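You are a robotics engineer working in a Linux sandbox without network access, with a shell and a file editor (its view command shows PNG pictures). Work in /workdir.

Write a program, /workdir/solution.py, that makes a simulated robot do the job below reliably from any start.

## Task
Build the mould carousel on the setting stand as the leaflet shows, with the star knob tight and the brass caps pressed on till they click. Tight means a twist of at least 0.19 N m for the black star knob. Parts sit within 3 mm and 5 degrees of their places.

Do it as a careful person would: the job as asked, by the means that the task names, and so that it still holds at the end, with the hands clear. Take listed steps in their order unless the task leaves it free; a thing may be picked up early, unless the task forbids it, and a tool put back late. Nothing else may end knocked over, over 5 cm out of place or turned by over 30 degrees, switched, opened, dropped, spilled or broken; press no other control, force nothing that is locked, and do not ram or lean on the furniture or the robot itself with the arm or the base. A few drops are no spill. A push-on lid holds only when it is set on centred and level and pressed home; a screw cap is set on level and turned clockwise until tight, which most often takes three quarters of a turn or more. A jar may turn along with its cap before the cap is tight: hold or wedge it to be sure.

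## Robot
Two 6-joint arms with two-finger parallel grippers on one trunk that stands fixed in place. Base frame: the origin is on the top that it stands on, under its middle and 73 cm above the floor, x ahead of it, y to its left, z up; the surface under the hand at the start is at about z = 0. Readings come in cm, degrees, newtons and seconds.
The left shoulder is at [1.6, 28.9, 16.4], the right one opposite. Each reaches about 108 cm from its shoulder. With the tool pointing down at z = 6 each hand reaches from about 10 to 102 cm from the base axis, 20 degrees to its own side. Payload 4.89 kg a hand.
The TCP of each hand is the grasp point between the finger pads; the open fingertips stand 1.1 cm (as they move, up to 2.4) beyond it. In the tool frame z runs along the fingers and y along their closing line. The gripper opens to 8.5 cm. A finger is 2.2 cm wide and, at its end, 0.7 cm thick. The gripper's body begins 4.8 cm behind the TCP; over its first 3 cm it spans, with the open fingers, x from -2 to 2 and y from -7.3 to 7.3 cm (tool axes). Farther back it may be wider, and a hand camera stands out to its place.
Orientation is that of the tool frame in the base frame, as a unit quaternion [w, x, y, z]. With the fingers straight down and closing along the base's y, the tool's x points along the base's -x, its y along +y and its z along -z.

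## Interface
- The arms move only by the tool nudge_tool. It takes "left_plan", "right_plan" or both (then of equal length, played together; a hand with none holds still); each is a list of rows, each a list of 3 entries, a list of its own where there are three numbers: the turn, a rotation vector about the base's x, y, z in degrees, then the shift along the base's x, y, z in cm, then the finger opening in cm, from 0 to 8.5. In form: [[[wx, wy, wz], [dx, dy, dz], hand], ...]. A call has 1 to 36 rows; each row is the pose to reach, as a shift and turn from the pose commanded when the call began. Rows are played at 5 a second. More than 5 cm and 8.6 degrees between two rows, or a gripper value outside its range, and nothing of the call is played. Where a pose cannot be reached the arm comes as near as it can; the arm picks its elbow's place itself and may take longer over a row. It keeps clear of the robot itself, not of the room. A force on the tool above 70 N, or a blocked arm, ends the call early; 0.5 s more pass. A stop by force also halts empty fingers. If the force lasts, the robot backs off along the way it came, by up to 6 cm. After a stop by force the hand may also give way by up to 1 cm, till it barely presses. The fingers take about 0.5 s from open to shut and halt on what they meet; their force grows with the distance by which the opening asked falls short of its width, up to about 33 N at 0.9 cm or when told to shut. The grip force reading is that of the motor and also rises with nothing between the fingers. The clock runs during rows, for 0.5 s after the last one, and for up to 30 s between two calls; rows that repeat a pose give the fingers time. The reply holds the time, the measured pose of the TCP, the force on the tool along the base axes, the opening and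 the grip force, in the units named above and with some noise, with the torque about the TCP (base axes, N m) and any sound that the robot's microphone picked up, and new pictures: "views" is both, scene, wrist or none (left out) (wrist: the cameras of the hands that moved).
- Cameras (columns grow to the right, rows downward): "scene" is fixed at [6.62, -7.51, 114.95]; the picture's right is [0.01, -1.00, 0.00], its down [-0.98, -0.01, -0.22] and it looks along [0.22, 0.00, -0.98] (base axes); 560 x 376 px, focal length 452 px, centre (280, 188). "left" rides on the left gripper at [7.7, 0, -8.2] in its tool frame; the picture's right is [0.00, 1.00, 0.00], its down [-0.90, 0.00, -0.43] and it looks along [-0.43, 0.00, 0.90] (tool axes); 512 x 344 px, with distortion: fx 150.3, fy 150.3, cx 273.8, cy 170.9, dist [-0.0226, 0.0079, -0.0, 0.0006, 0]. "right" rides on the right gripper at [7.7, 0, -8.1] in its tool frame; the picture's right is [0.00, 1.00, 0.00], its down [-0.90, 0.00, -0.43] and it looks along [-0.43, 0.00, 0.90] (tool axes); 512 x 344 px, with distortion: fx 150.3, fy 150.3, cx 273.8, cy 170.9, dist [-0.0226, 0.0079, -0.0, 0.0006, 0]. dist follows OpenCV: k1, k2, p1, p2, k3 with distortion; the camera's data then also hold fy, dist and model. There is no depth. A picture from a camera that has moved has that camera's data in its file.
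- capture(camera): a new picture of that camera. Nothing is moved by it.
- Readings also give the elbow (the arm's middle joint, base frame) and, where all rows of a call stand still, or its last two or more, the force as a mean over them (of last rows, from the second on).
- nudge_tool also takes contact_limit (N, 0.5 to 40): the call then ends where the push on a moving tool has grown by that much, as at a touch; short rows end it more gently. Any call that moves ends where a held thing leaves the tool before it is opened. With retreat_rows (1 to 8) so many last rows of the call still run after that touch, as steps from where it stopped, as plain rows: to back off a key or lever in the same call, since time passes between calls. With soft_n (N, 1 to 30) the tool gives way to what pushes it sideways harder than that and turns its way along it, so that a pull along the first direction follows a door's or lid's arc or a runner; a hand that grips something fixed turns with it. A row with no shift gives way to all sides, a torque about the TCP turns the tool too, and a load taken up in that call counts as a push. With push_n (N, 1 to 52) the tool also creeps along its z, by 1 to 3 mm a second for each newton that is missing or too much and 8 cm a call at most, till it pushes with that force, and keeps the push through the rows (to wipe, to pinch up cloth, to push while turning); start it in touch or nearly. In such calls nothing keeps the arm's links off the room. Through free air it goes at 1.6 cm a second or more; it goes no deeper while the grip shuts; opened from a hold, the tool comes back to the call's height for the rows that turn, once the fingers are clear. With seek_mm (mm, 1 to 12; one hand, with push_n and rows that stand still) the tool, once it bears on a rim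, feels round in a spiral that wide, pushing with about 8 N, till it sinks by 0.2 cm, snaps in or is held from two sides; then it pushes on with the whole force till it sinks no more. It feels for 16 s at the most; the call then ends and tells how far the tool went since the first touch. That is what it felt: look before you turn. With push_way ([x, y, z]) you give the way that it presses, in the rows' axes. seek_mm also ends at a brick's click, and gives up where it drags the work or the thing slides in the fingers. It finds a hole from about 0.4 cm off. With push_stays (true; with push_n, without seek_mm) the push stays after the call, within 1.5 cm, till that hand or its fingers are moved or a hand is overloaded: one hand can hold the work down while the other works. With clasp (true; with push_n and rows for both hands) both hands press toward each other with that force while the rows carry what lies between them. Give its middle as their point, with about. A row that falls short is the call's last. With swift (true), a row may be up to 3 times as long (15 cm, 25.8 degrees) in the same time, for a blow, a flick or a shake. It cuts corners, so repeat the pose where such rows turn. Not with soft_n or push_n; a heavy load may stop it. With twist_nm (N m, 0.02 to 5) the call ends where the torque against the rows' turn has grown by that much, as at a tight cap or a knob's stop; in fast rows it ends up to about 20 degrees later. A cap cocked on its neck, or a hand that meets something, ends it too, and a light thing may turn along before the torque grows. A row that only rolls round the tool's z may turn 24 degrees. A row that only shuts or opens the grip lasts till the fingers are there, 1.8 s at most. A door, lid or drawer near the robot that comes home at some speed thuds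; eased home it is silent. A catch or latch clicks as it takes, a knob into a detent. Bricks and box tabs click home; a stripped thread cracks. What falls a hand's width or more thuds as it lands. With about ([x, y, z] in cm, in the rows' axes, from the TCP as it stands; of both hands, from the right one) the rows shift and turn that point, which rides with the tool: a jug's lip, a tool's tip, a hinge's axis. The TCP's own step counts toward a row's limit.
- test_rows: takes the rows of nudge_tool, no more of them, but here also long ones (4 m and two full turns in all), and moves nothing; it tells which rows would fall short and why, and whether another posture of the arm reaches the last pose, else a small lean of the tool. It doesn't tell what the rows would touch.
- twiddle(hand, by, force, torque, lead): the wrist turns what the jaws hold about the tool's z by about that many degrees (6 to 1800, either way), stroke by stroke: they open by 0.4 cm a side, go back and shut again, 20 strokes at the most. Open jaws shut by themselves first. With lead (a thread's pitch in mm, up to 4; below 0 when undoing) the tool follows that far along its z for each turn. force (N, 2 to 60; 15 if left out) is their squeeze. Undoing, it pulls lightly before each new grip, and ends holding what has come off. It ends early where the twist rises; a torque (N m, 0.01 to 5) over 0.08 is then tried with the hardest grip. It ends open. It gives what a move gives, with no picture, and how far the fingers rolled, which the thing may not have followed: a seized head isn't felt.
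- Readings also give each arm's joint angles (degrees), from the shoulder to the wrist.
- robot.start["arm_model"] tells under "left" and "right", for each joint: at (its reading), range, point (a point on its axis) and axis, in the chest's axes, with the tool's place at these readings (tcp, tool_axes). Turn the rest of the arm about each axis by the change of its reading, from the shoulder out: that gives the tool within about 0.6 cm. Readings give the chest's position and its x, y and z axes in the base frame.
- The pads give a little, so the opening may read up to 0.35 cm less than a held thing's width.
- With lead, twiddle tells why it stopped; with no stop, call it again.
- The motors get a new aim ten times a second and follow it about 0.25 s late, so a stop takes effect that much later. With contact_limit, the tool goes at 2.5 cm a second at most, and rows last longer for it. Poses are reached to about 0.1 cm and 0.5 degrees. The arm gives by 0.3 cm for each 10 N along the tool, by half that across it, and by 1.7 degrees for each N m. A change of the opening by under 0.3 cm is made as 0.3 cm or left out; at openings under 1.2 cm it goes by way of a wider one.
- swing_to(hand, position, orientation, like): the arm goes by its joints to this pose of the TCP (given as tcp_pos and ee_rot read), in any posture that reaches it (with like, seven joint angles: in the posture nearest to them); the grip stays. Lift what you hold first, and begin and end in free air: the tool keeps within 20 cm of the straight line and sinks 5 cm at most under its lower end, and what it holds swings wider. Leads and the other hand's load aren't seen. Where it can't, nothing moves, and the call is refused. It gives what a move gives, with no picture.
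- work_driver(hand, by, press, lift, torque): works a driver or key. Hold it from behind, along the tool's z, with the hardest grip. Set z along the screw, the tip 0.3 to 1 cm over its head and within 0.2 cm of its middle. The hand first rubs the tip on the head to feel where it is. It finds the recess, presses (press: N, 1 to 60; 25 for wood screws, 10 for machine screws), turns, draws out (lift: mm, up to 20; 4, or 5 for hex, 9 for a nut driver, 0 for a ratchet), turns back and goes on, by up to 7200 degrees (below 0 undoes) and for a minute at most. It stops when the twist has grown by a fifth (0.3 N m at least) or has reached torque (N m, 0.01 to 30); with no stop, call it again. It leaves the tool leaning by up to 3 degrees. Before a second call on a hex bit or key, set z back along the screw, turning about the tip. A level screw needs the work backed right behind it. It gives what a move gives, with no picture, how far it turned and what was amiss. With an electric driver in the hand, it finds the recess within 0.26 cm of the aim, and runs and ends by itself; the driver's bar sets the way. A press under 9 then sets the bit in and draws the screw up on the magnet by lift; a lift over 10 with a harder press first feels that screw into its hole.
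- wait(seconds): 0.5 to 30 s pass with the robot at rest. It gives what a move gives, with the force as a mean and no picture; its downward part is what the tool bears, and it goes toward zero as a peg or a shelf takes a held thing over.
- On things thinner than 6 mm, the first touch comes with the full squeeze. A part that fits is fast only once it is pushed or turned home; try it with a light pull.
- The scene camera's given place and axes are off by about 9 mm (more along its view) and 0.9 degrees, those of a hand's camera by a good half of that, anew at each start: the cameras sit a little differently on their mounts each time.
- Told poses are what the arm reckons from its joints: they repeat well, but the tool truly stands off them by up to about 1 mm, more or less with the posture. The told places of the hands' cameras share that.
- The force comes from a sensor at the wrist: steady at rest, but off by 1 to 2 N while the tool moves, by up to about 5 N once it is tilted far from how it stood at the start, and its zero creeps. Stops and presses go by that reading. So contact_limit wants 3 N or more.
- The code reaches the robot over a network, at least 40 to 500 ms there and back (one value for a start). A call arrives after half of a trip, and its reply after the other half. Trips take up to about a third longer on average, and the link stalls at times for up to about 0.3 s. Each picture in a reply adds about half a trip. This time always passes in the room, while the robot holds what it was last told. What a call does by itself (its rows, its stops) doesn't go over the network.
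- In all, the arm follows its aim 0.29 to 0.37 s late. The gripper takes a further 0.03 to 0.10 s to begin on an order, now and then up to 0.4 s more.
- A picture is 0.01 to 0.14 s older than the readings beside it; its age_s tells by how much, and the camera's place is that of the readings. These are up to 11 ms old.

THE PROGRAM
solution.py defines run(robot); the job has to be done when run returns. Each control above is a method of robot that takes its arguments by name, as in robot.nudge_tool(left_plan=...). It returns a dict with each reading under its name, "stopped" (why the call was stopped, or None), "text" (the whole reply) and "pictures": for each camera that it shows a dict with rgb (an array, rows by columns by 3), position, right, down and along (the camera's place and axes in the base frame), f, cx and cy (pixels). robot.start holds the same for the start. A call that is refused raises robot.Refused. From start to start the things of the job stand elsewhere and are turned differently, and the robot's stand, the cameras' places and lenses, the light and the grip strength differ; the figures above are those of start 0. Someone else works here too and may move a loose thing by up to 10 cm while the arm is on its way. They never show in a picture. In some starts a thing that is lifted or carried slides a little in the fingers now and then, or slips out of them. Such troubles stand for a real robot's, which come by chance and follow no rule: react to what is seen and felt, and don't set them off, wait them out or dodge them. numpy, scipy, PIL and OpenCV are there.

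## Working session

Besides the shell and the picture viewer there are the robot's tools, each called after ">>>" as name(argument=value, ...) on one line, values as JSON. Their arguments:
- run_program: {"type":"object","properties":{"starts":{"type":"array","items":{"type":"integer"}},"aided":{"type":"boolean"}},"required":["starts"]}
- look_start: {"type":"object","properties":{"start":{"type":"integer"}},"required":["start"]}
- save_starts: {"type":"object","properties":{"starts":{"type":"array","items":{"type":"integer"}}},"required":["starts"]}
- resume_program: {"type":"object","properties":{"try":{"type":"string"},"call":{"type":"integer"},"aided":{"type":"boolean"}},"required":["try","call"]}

Start 0 reads:
time: 0.0
left_tcp_pos: [54.91, 11.52, 34.91]
left_ee_rot: [0.0, 0.0, 1.0, 0.0]
left_ft_force: [0.0, 0.0, 0.0]
left_torque: [0.0, 0.0, 0.0]
left_gripper_width: 8.53
left_grip_force: 0.0
left_joint angles: [18.5, 9.3, 0.0, 79.6, 88.8, 90.0, 18.5]
left_elbow: [12.3, 39.18, 58.29]
right_tcp_pos: [48.52, -28.18, 38.63]
right_ee_rot: [0.0, 0.0, 1.0, 0.0]
right_ft_force: [0.0, 0.0, 0.0]
right_torque: [0.0, 0.0, 0.0]
right_gripper_width: 8.53
right_grip_force: 0.0
right_joint angles: [0.6, -8.5, 0.0, 92.1, 83.6, 90.0, 0.6]
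right_elbow: [-0.3, -41.4, 58.39]
chest position: [-0.0, -0.02, 16.4]
chest axes: [[1.0, 0.0, 0.0], [0.0, 1.0, 0.0], [0.0, 0.0, 1.0]]
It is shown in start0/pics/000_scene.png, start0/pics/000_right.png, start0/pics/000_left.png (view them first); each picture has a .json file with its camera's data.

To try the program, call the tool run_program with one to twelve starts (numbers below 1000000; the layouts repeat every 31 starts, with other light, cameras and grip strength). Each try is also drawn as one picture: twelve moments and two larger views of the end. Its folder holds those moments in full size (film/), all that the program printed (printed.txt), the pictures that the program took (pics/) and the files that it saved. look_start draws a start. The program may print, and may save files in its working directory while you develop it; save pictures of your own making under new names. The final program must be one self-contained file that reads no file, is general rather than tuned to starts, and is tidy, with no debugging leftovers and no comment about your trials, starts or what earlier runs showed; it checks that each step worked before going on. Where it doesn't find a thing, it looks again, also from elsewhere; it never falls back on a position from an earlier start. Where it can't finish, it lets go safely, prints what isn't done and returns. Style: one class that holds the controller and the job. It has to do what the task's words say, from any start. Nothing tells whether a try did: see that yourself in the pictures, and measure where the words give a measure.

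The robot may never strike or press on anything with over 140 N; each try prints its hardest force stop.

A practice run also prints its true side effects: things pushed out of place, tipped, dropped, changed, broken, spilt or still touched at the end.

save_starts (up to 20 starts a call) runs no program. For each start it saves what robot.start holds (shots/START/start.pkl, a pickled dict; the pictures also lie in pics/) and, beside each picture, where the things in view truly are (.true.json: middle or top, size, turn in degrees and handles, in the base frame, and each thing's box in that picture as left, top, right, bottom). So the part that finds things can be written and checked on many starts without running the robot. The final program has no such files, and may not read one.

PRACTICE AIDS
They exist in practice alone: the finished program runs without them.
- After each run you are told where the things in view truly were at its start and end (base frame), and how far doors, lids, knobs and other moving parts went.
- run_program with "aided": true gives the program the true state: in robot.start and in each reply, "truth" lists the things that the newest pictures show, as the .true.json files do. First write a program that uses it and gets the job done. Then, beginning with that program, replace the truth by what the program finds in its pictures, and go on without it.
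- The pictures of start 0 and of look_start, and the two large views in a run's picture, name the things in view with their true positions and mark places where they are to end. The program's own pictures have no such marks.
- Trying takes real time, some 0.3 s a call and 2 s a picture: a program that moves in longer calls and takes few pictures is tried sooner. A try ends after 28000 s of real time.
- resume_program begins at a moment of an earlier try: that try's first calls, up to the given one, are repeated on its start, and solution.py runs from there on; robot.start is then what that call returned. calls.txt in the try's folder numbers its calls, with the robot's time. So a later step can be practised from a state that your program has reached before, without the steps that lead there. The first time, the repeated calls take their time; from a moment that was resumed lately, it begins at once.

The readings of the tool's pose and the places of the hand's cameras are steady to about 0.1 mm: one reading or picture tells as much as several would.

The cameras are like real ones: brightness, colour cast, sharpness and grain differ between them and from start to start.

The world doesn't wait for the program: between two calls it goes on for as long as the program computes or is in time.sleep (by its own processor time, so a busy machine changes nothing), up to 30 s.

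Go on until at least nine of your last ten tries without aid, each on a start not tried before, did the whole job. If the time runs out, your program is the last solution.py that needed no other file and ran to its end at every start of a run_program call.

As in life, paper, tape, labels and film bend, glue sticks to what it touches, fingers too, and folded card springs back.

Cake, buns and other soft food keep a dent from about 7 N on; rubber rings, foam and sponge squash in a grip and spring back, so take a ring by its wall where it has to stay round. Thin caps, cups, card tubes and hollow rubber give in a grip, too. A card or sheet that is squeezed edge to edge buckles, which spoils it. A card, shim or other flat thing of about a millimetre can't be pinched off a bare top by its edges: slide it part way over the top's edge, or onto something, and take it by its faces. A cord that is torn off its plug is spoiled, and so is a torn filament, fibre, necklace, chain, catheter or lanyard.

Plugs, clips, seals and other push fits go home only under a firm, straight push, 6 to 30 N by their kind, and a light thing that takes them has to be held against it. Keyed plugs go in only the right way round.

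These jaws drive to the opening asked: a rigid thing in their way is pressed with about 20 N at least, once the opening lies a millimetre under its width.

```bash
cd /workdir; ls -laR . | head -50; for f in start0/pics/*.json; do echo $f; cat $f; echo; done; nproc; free -g; python3 -c "import numpy, scipy, cv2, PIL; print(numpy.__version__, scipy.__version__, cv2.__version__, PIL.__version__)"; python3 --version
```

```text
.:
total 16
drwxr-xr-x  4 agent agent 4096 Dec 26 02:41 .
drwxr-xr-x 22 root  root  4096 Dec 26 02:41 ..
drwxr-xr-x  2 agent agent 4096 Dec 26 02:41 pics
drwxr-xr-x  3 agent agent 4096 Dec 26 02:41 start0

./pics:
total 8
drwxr-xr-x 2 agent agent 4096 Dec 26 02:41 .
drwxr-xr-x 4 agent agent 4096 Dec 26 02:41 ..

./start0:
total 12
drwxr-xr-x 3 agent agent 4096 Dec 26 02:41 .
drwxr-xr-x 4 agent agent 4096 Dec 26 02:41 ..
drwxr-xr-x 2 agent agent 4096 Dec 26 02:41 pics

./start0/pics:
total 804
drwxr-xr-x 2 agent agent   4096 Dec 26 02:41 .
drwxr-xr-x 3 agent agent   4096 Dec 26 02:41 ..
-rw-r--r-- 1 agent agent    269 Jan  1  1970 000_left.json
-rw-r--r-- 1 agent agent 257456 Jan  1  1970 000_left.png
-rw-r--r-- 1 agent agent    270 Jan  1  1970 000_right.json
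-rw-r--r-- 1 agent agent 255107 Jan  1  1970 000_right.png
-rw-r--r-- 1 agent agent    195 Jan  1  1970 000_scene.json
-rw-r--r-- 1 agent agent 285203 Jan  1  1970 000_scene.png
start0/pics/000_left.json
{"position": [47.24, 11.59, 43.03], "right": [-0.0015, 1.0, -0.0027], "down": [0.9031, 0.0026, 0.4294], "along": [0.4294, -0.0018, -0.9031], "f": 150.3, "cx": 273.8, "cy": 170.9, "fy": 150.3, "dist": [-0.0226, 0.0079, -0.0, 0.0006, 0], "model": "radial", "age_s": 0.04}
start0/pics/000_right.json
{"position": [40.75, -28.2, 46.88], "right": [-0.0008, 1.0, -0.0023], "down": [0.9027, 0.0017, 0.4304], "along": [0.4304, -0.0017, -0.9027], "f": 150.3, "cx": 273.8, "cy": 170.9, "fy": 150.3, "dist": [-0.0226, 0.0079, -0.0, 0.0006, 0], "model": "radial", "age_s": 0.033}
start0/pics/000_scene.json
{"position": [6.62, -7.51, 114.95], "right": [0.0111, -0.9999, 0.0], "down": [-0.9754, -0.0108, -0.2201], "along": [0.2201, 0.0024, -0.9755], "f": 451.5, "cx": 280.0, "cy": 188.0, "age_s": 0.041}
2
               total        used        free      shared  buff/cache   available
Mem:               3           0           3           0           0           3
Swap:              0           0           0
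2.3.5 1.16.1 4.12.0 12.3.0
Python 3.13.15
```

View /workdir/start0/pics/000_scene.png

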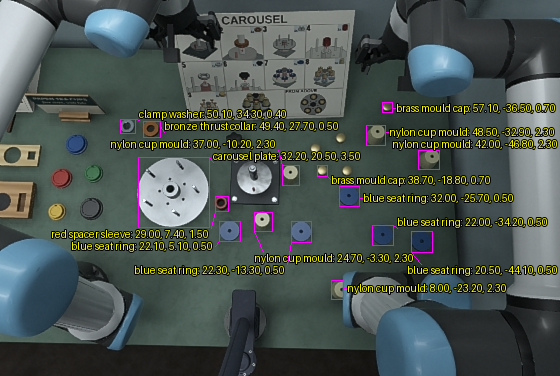

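View /workdir/start0/pics/000_left.png

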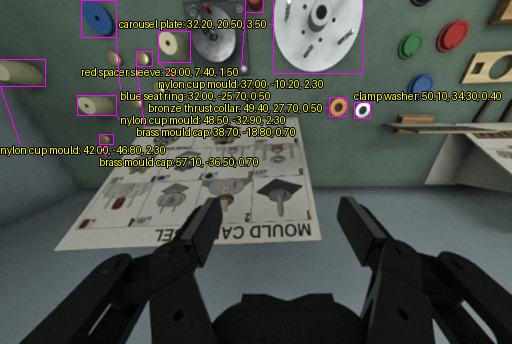

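View /workdir/start0/pics/000_right.png

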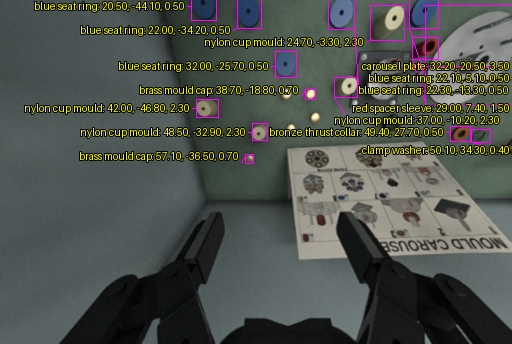

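>>> save_starts(starts=[0,1,2,3,4,5,6,7,8,9,10,11,12,13,14,15,16,17,18,19])

```text
shots/0: start.pkl, pics/000_scene.true.json, pics/000_right.true.json, pics/000_left.true.json
shots/1: start.pkl, pics/000_scene.true.json, pics/000_right.true.json, pics/000_left.true.json
shots/2: start.pkl, pics/000_scene.true.json, pics/000_right.true.json, pics/000_left.true.json
shots/3: start.pkl, pics/000_scene.true.json, pics/000_right.true.json, pics/000_left.true.json
shots/4: start.pkl, pics/000_scene.true.json, pics/000_right.true.json, pics/000_left.true.json
shots/5: start.pkl, pics/000_scene.true.json, pics/000_right.true.json, pics/000_left.true.json
shots/6: start.pkl, pics/000_scene.true.json, pics/000_right.true.json, pics/000_left.true.json
shots/7: start.pkl, pics/000_scene.true.json, pics/000_right.true.json, pics/000_left.true.json
shots/8: start.pkl, pics/000_scene.true.json, pics/000_right.true.json, pics/000_left.true.json
shots/9: start.pkl, pics/000_scene.true.json, pics/000_right.true.json, pics/000_left.true.json
shots/10: start.pkl, pics/000_scene.true.json, pics/000_right.true.json, pics/000_left.true.json
shots/11: start.pkl, pics/000_scene.true.json, pics/000_right.true.json, pics/000_left.true.json
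shots/12: start.pkl, pics/000_scene.true.json, pics/000_right.true.json, pics/000_left.true.json
shots/13: start.pkl, pics/000_scene.true.json, pics/000_right.true.json, pics/000_left.true.json
shots/14: start.pkl, pics/000_scene.true.json, pics/000_right.true.json, pics/000_left.true.json
shots/15: start.pkl, pics/000_scene.true.json, pics/000_right.true.json, pics/000_left.true.json
shots/16: start.pkl, pics/000_scene.true.json, pics/000_right.true.json, pics/000_left.true.json
shots/17: start.pkl, pics/000_scene.true.json, pics/000_right.true.json, pics/000_left.true.json
shots/18: start.pkl, pics/000_scene.true.json, pics/000_right.true.json, pics/000_left.true.json
shots/19: start.pkl, pics/000_scene.true.json, pics/000_right.true.json, pics/000_left.true.json
```

```bash
cd /workdir; ls -R shots/0; cat shots/0/pics/000_scene.true.json; echo; python3 -c "
import pickle
d=pickle.load(open('shots/0/start.pkl','rb'))
for k,v in d.items():
    if k=='pictures':
        for c,p in v.items():
            print(c,{a:(b if a!='rgb' else b.shape) for a,b in p.items()})
    else: print(k,repr(v))
"
```

```text
shots/0:
pics
start.pkl

shots/0/pics:
000_left.json
000_left.png
000_left.true.json
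000_right.json
000_right.png
000_right.true.json
000_scene.json
000_scene.png
000_scene.true.json
{"time_s": 0.0, "things": [{"name": "bronze thrust collar", "centre": [49.4, 27.7, 0.5], "size": [4.4, 4.4, 1.0], "yaw": 98.0, "tilt": 0, "foot_top_z": [0.0, 1.0], "box": [143, 121, 160, 137]}, {"name": "carousel plate", "centre": [32.2, 20.5, 3.5], "size": [18.6, 18.5, 7.0], "yaw": 180.0, "tilt": 0, "foot_top_z": [0.0, 7.0], "box": [138, 157, 209, 227]}, {"name": "red spacer sleeve", "centre": [29.0, 7.4, 1.5], "size": [3.2, 3.2, 3.0], "yaw": -177.0, "tilt": 0, "foot_top_z": [0.0, 3.0], "box": [215, 196, 228, 211]}, {"name": "clamp washer", "centre": [50.1, 34.3, 0.4], "size": [3.8, 3.8, 0.8], "yaw": -83.0, "tilt": 0, "foot_top_z": [0.0, 0.8], "box": [120, 119, 135, 133]}, {"name": "blue seat ring", "centre": [22.1, 5.1, 0.5], "size": [5.2, 5.2, 0.9], "yaw": 139.0, "tilt": 0, "foot_top_z": [0.0, 0.9], "box": [219, 221, 240, 241]}, {"name": "nylon cup mould", "centre": [37.0, -10.2, 2.3], "size": [4.6, 4.6, 4.6], "yaw": 57.0, "tilt": 0, "foot_top_z": [0.0, 4.6], "box": [282, 165, 299, 185]}, {"name": "blue seat ring", "centre": [32.0, -25.7, 0.5], "size": [5.2, 5.2, 0.9], "yaw": 166.0, "tilt": 0, "foot_top_z": [0.0, 0.9], "box": [339, 186, 359, 206]}, {"name": "nylon cup mould", "centre": [48.5, -32.9, 2.3], "size": [4.6, 4.6, 4.6], "yaw": 108.0, "tilt": 0, "foot_top_z": [0.0, 4.6], "box": [366, 125, 385, 145]}, {"name": "blue seat ring", "centre": [22.0, -34.2, 0.5], "size": [5.2, 5.2, 0.9], "yaw": -157.0, "tilt": 0, "foot_top_z": [0.0, 0.9], "box": [372, 225, 393, 245]}, {"name": "nylon cup mould", "centre": [24.7, -3.3, 2.3], "size": [4.6, 4.6, 4.6], "yaw": 98.0, "tilt": 0, "foot_top_z": [0.0, 4.6], "box": [254, 212, 272, 231]}, {"name": "blue seat ring", "centre": [20.5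, -44.1, 0.5], "size": [5.2, 5.2, 0.9], "yaw": 29.0, "tilt": 0, "foot_top_z": [0.0, 0.9], "box": [411, 231, 432, 252]}, {"name": "nylon cup mould", "centre": [8.0, -23.2, 2.3], "size": [4.6, 4.6, 4.6], "yaw": -51.0, "tilt": 0, "foot_top_z": [0.0, 4.6], "box": [331, 280, 343, 299]}, {"name": "blue seat ring", "centre": [22.3, -13.3, 0.5], "size": [5.2, 5.2, 0.9], "yaw": -69.0, "tilt": 0, "foot_top_z": [0.0, 0.9], "box": [291, 221, 311, 242]}, {"name": "nylon cup mould", "centre": [42.0, -46.8, 2.3], "size": [4.6, 4.6, 4.6], "yaw": -167.0, "tilt": 0, "foot_top_z": [0.0, 4.6], "box": [418, 150, 439, 169]}, {"name": "brass mould cap", "centre": [38.7, -18.8, 0.7], "size": [2.6, 2.6, 1.4], "yaw": 174.0, "tilt": 0, "foot_top_z": [0.0, 1.4], "box": [317, 165, 327, 176]}, {"name": "brass mould cap", "centre": [57.1, -36.5, 0.7], "size": [2.6, 2.6, 1.4], "yaw": -55.0, "tilt": 0, "foot_top_z": [0.0, 1.4], "box": [382, 102, 392, 112]}]}
stopped None
text 'time: 0.0\nleft_tcp_pos: [54.91, 11.52, 34.91]\nleft_ee_rot: [0.0, 0.0, 1.0, 0.0]\nleft_ft_force: [0.0, 0.0, 0.0]\nleft_torque: [0.0, 0.0, 0.0]\nleft_gripper_width: 8.53\nleft_grip_force: 0.0\nleft_joint angles: [18.5, 9.3, 0.0, 79.6, 88.8, 90.0, 18.5]\nleft_elbow: [12.3, 39.18, 58.29]\nright_tcp_pos: [48.52, -28.18, 38.63]\nright_ee_rot: [0.0, 0.0, 1.0, 0.0]\nright_ft_force: [0.0, 0.0, 0.0]\nright_torque: [0.0, 0.0, 0.0]\nright_gripper_width: 8.53\nright_grip_force: 0.0\nright_joint angles: [0.6, -8.5, 0.0, 92.1, 83.6, 90.0, 0.6]\nright_elbow: [-0.3, -41.4, 58.39]\nchest position: [-0.0, -0.02, 16.4]\nchest axes: [[1.0, 0.0, 0.0], [0.0, 1.0, 0.0], [0.0, 0.0, 1.0]]'
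time 0.0
left_tcp_pos [54.91, 11.52, 34.91]
left_ee_rot [0.0, 0.0, 1.0, 0.0]
left_ft_force [0.0, 0.0, 0.0]
left_torque [0.0, 0.0, 0.0]
left_gripper_width 8.53
left_grip_force 0.0
left_joint angles [18.5, 9.3, 0.0, 79.6, 88.8, 90.0, 18.5]
left_elbow [12.3, 39.18, 58.29]
right_tcp_pos [48.52, -28.18, 38.63]
right_ee_rot [0.0, 0.0, 1.0, 0.0]
right_ft_force [0.0, 0.0, 0.0]
right_torque [0.0, 0.0, 0.0]
right_gripper_width 8.53
right_grip_force 0.0
right_joint angles [0.6, -8.5, 0.0, 92.1, 83.6, 90.0, 0.6]
right_elbow [-0.3, -41.4, 58.39]
chest position [-0.0, -0.02, 16.4]
chest axes [[1.0, 0.0, 0.0], [0.0, 1.0, 0.0], [0.0, 0.0, 1.0]]
scene {'position': array([  6.62,  -7.51, 114.95]), 'right': array([ 0.0111, -0.9999,  0.    ]), 'down': array([-0.9754, -0.0108, -0.2201]), 'along': array([ 0.2201,  0.0024, -0.9755]), 'f': 451.5, 'cx': 280.0, 'cy': 188.0, 'age_s': 0.041, 'rgb': (376, 560, 3)}
right {'position': array([ 40.75, -28.2 ,  46.88]), 'right': array([-8.0e-04,  1.0e+00, -2.3e-03]), 'down': array([0.9027, 0.0017, 0.4304]), 'along': array([ 0.4304, -0.0017, -0.9027]), 'f': 150.3, 'cx': 273.8, 'cy': 170.9, 'fy': 150.3, 'dist': array([-0.0226,  0.0079, -0.    ,  0.0006,  0.    ]), 'model': 'radial', 'age_s': 0.033, 'rgb': (344, 512, 3)}
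left {'position': array([47.24, 11.59, 43.03]), 'right': array([-0.0015,  1.    , -0.0027]), 'down': array([0.9031, 0.0026, 0.4294]), 'along': array([ 0.4294, -0.0018, -0.9031]), 'f': 150.3, 'cx': 273.8, 'cy': 170.9, 'fy': 150.3, 'dist': array([-0.0226,  0.0079, -0.    ,  0.0006,  0.    ]), 'model': 'radial', 'age_s': 0.04, 'rgb': (344, 512, 3)}
arm_model {'left': {'at': [18.47, 9.27, 0.0, 79.6, 88.84, 89.98, 18.5], 'range': [[-170.0, 170.0], [-95.0, 112.0], [0.0, 0.0], [2.0, 164.0], [-66.0, 273.0], [-170.0, 170.0], [-175.0, 175.0]], 'point': [[6.0, 42.0, 0.0], [1.63, 28.91, 0.0], [1.63, 28.91, 0.0], [12.27, 39.17, 41.95], [49.45, 26.75, 42.72], [45.42, 14.7, 42.72], [54.9, 11.53, 32.71]], 'axis': [[0.0, 0.0, -1.0], [0.3168, 0.9485, 0.0], [0.0, 0.0, 0.0], [0.3168, 0.9485, 0.0], [-0.3168, -0.9485, 0.0], [0.9485, -0.3168, -0.0006], [0.0007, 0.0002, 1.0]], 'slides': [False, False, False, False, False, False, False], 'tcp': [54.89, 11.53, 18.51], 'tool_axes': [[-1.0, -0.0004, 0.0007], [-0.0004, 1.0, -0.0002], [-0.0007, -0.0002, -1.0]]}, 'right': {'at': [0.58, -8.53, 0.0, 92.09, 83.59, 89.99, 0.59], 'range': [[-170.0, 170.0], [-95.0, 112.0], [0.0, 0.0], [2.0, 164.0], [-66.0, 273.0], [-170.0, 170.0], [-175.0, 175.0]], 'point': [[6.0, -42.0, 0.0], [5.86, -28.2, 0.0], [5.86, -28.2, 0.0], [-0.31, -41.36, 42.03], [38.64, -40.97, 46.43], [38.51, -28.27, 46.43], [48.52, -28.17, 36.44]], 'axis': [[0.0, 0.0, 1.0], [-0.0101, 0.9999, 0.0], [0.0, 0.0, 0.0], [-0.0101, 0.9999, 0.0], [0.0101, -0.9999, 0.0], [-0.9999, -0.0101, -0.0005], [0.0005, 0.0002, -1.0]], 'slides': [False, False, False, False, False, False, False], 'tcp': [48.52, -28.16, 22.23], 'tool_axes': [[-1.0, 0.0002, -0.0005], [0.0002, 1.0, 0.0002], [0.0005, 0.0002, -1.0]]}}
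```

>>> save_starts(starts=[20,21,22,23,24,25,26,27,28,29,30])

```text
shots/20: start.pkl, pics/000_scene.true.json, pics/000_right.true.json, pics/000_left.true.json
shots/21: start.pkl, pics/000_scene.true.json, pics/000_right.true.json, pics/000_left.true.json
shots/22: start.pkl, pics/000_scene.true.json, pics/000_right.true.json, pics/000_left.true.json
shots/23: start.pkl, pics/000_scene.true.json, pics/000_right.true.json, pics/000_left.true.json
shots/24: start.pkl, pics/000_scene.true.json, pics/000_right.true.json, pics/000_left.true.json
shots/25: start.pkl, pics/000_scene.true.json, pics/000_right.true.json, pics/000_left.true.json
shots/26: start.pkl, pics/000_scene.true.json, pics/000_right.true.json, pics/000_left.true.json
shots/27: start.pkl, pics/000_scene.true.json, pics/000_right.true.json, pics/000_left.true.json
shots/28: start.pkl, pics/000_scene.true.json, pics/000_right.true.json, pics/000_left.true.json
shots/29: start.pkl, pics/000_scene.true.json, pics/000_right.true.json, pics/000_left.true.json
shots/30: start.pkl, pics/000_scene.true.json, pics/000_right.true.json, pics/000_left.true.json
```

```bash
cd /workdir; mkdir -p tmp; python3 -c "
import pickle,cv2,numpy as np
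for s in range(31):
    d=pickle.load(open(f'shots/{s}/start.pkl','rb'))
    print(s,d['left_tcp_pos'],d['right_tcp_pos'],d['chest position'],d['pictures']['scene']['position'],d['pictures']['scene']['f'],d['pictures']['left']['f'],d['pictures']['right']['f'], d['pictures']['left']['rgb'].shape)
d=pickle.load(open('shots/0/start.pkl','rb'))
im=d['pictures']['scene']['rgb']
cv2.imwrite('tmp/s0.png',cv2.resize(im[:,:,::-1],None,fx=3,fy=3,interpolation=cv2.INTER_CUBIC))
"
python3 - <<E
import json,glob,collections
c=collections.defaultdict(list)
for s in range(31):
    for cam in ['scene','left','right']:
        for t in json.load(open(f'/workdir/shots/{s}/pics/000_{cam}.true.json'))['things']:
            c[t['name']].append(t)
for k,v in c.items():
    print(k,len(v),collections.Counter(tuple(t['size']) for t in v).most_common(8), set(sum([list(t.keys()) for t in v],[])))
E
```

```text
0 [54.91, 11.52, 34.91] [48.52, -28.18, 38.63] [-0.0, -0.02, 16.4] [  6.62  -7.51 114.95] 451.5 150.3 150.3 (344, 512, 3)
1 [38.85, -0.57, 37.48] [33.31, -33.83, 33.89] [0.0, 0.0, 16.41] [13.98 86.34 60.18] 483.8 150.3 150.3 (344, 512, 3)
2 [47.18, -5.2, 40.78] [30.72, -36.24, 40.37] [-0.02, 0.0, 16.4] [  3.08  11.7  116.01] 516.5 150.3 150.3 (344, 512, 3)
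3 [54.37, 13.88, 35.94] [46.15, -31.9, 41.91] [-0.0, 0.01, 16.4] [ -5.95   5.23 116.97] 426.1 150.3 150.3 (344, 512, 3)
4 [56.0, 3.68, 32.41] [30.29, -36.55, 39.83] [0.0, 0.0, 16.4] [  1.06 -10.46 117.53] 433.2 150.3 150.3 (344, 512, 3)
5 [55.74, 6.17, 34.33] [45.99, -32.08, 35.41] [-0.01, 0.01, 16.4] [  8.87  12.47 110.93] 449.0 150.3 150.3 (344, 512, 3)
6 [55.6, -7.46, 32.78] [31.02, -77.07, 32.95] [0.01, 0.01, 16.4] [-9.46 -3.34 83.69] 266.3 150.3 150.3 (344, 512, 3)
7 [47.08, 6.06, 39.3] [31.61, -35.41, 37.85] [-0.01, -0.0, 16.4] [  7.77   8.18 114.14] 403.4 150.3 150.3 (344, 512, 3)
8 [47.4, 1.96, 39.93] [30.98, -35.94, 36.27] [-0.0, -0.0, 16.4] [ 4.18 64.34 66.79] 482.5 150.3 150.3 (344, 512, 3)
9 [56.09, -1.05, 31.49] [41.36, -37.94, 34.07] [0.01, -0.01, 16.41] [  1.44  15.01 110.1 ] 441.6 150.3 150.3 (344, 512, 3)
10 [55.72, -6.57, 31.81] [34.45, -44.29, 35.24] [0.0, -0.01, 16.42] [  5.38  -7.92 114.04] 505.9 150.3 150.3 (344, 512, 3)
11 [56.0, -3.15, 35.03] [39.97, -49.48, 34.32] [0.01, 0.01, 16.41] [  2.22   6.21 110.76] 499.8 150.3 150.3 (344, 512, 3)
12 [47.35, -3.56, 40.71] [30.83, -36.11, 35.98] [-0.02, 0.02, 16.41] [ 4.14 82.48 38.56] 459.9 150.3 150.3 (344, 512, 3)
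13 [47.48, -0.63, 39.8] [40.68, -60.75, 37.25] [-0.02, -0.0, 16.41] [-4.82 72.39 54.7 ] 475.2 150.3 150.3 (344, 512, 3)
14 [46.75, 8.29, 36.74] [42.65, -36.42, 37.8] [0.03, -0.01, 16.39] [-6.67 37.   96.34] 516.5 150.3 150.3 (344, 512, 3)
15 [47.46, -1.13, 39.48] [14.3, -66.03, 31.45] [-0.02, 0.01, 16.4] [-9.51 -3.52 83.72] 210.6 150.3 150.3 (344, 512, 3)
16 [38.28, -6.28, 36.74] [30.45, -36.43, 32.69] [0.0, 0.0, 16.4] [ 8.3  70.6  71.09] 468.6 150.3 150.3 (344, 512, 3)
17 [52.94, 18.65, 38.09] [46.24, -31.7, 33.73] [0.0, 0.01, 16.38] [  2.52 -16.57 113.75] 446.7 150.3 150.3 (344, 512, 3)
18 [56.12, -1.24, 32.78] [16.75, -66.22, 39.98] [0.0, -0.01, 16.4] [-8.93 -2.72 83.91] 267.4 150.3 150.3 (344, 512, 3)
19 [55.99, -3.38, 34.88] [45.31, -50.58, 36.33] [-0.0, -0.01, 16.4] [ -9.88  14.84 144.69] 516.5 150.3 150.3 (344, 512, 3)
20 [38.68, -3.07, 35.91] [20.4, -79.68, 34.0] [0.0, 0.01, 16.39] [-20.13  45.19 112.8 ] 516.5 150.3 150.3 (344, 512, 3)
21 [47.46, -0.96, 41.14] [39.09, -40.24, 41.46] [-0.0, -0.02, 16.39] [  3.11  -1.35 114.29] 516.5 150.3 150.3 (344, 512, 3)
22 [55.88, 4.93, 35.3] [33.69, -33.46, 34.31] [0.0, -0.0, 16.4] [  5.69  10.44 118.77] 447.2 150.3 150.3 (344, 512, 3)
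23 [56.08, -0.95, 33.12] [20.49, -78.55, 36.79] [0.01, -0.0, 16.39] [  6.4  -32.25 111.48] 503.5 150.3 150.3 (344, 512, 3)
24 [47.38, -2.74, 39.16] [20.5, -78.4, 31.57] [0.0, 0.02, 16.41] [-10.73  -5.19  83.73] 282.6 150.3 150.3 (344, 512, 3)
25 [54.15, 14.77, 35.32] [50.36, -24.72, 35.26] [-0.0, -0.01, 16.42] [ -9.51  21.53 145.36] 516.5 150.3 150.3 (344, 512, 3)
26 [47.2, -5.06, 41.36] [30.04, -36.7, 41.94] [0.01, 0.0, 16.39] [-3.13 66.45 70.35] 516.5 150.3 150.3 (344, 512, 3)
27 [55.89, 5.13, 32.11] [32.31, -34.77, 33.31] [-0.0, -0.0, 16.4] [-16.76  -7.25 141.77] 516.5 150.3 150.3 (344, 512, 3)
28 [47.38, -3.58, 41.27] [28.57, -37.93, 40.17] [-0.01, 0.0, 16.39] [ 3.39 79.45 71.2 ] 478.8 150.3 150.3 (344, 512, 3)
29 [46.81, 8.11, 41.17] [46.98, -30.63, 37.49] [-0.0, 0.0, 16.4] [ -4.39  15.64 112.57] 497.0 150.3 150.3 (344, 512, 3)
30 [45.95, 11.85, 41.02] [45.9, -32.23, 32.59] [-0.01, -0.0, 16.39] [  0.67  45.04 102.44] 514.8 150.3 150.3 (344, 512, 3)
bronze thrust collar 93 [((4.4, 4.4, 1.0), 93)] {'yaw', 'centre', 'foot_top_z', 'size', 'box', 'name', 'tilt'}
carousel plate 93 [((18.6, 18.5, 7.0), 93)] {'yaw', 'centre', 'foot_top_z', 'size', 'box', 'name', 'tilt'}
red spacer sleeve 93 [((3.2, 3.2, 3.0), 93)] {'yaw', 'centre', 'foot_top_z', 'size', 'box', 'name', 'tilt'}
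clamp washer 93 [((3.8, 3.8, 0.8), 93)] {'yaw', 'centre', 'foot_top_z', 'size', 'box', 'name', 'tilt'}
blue seat ring 456 [((5.2, 5.2, 0.9), 456)] {'yaw', 'centre', 'foot_top_z', 'size', 'box', 'name', 'tilt'}
nylon cup mould 462 [((4.6, 4.6, 4.6), 462)] {'yaw', 'centre', 'foot_top_z', 'size', 'box', 'name', 'tilt'}
brass mould cap 198 [((2.6, 2.6, 1.4), 198)] {'yaw', 'centre', 'foot_top_z', 'size', 'box', 'name', 'tilt'}
```

View /workdir/tmp/s0.png

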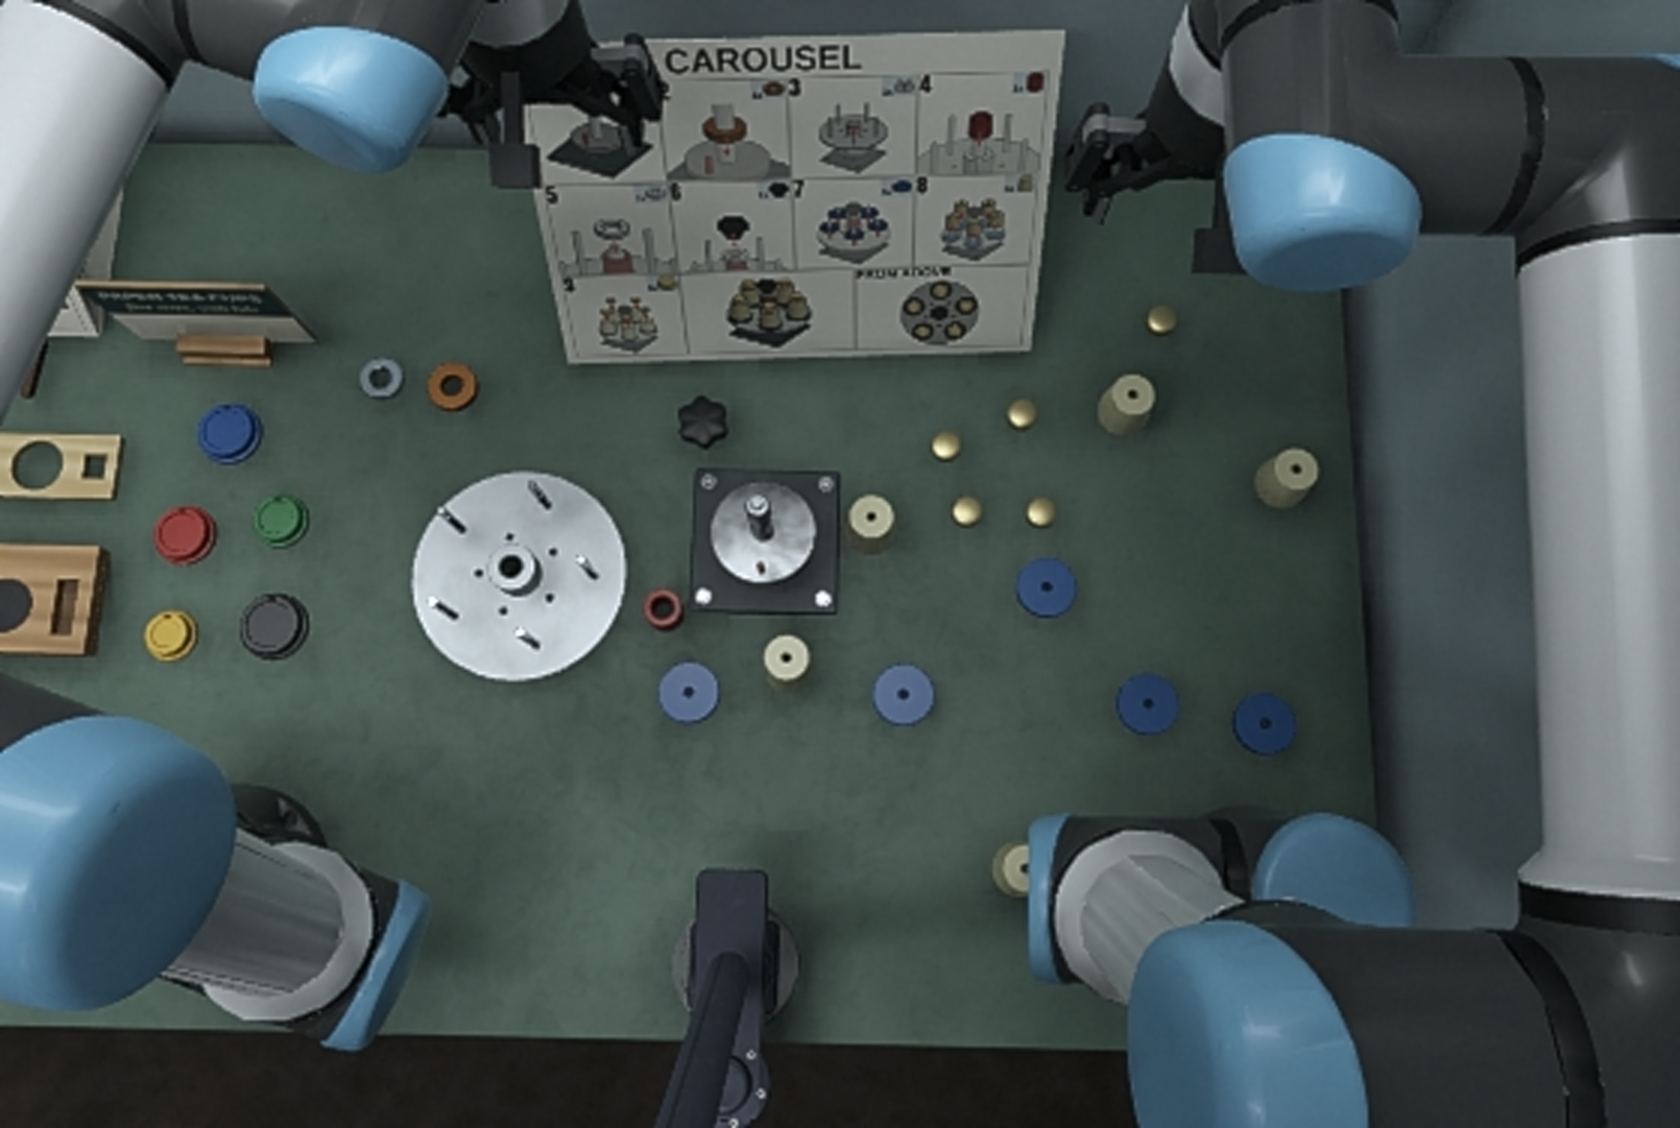

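```bash
cd /workdir; python3 -c "
import pickle,cv2,numpy as np
ims=[]
for s in range(31):
    d=pickle.load(open(f'shots/{s}/start.pkl','rb'))
    im=d['pictures']['scene']['rgb'][:,:,::-1].copy()
    cv2.putText(im,str(s),(5,25),0,0.9,(0,255,255),2)
    ims.append(im)
while len(ims)<36: ims.append(np.zeros_like(ims[0]))
for k in range(4):
    g=np.vstack([np.hstack(ims[k*9+r*3:k*9+r*3+3]) for r in range(3)])
    cv2.imwrite(f'tmp/g{k}.png',g)
"
```

```text
(no output)
```

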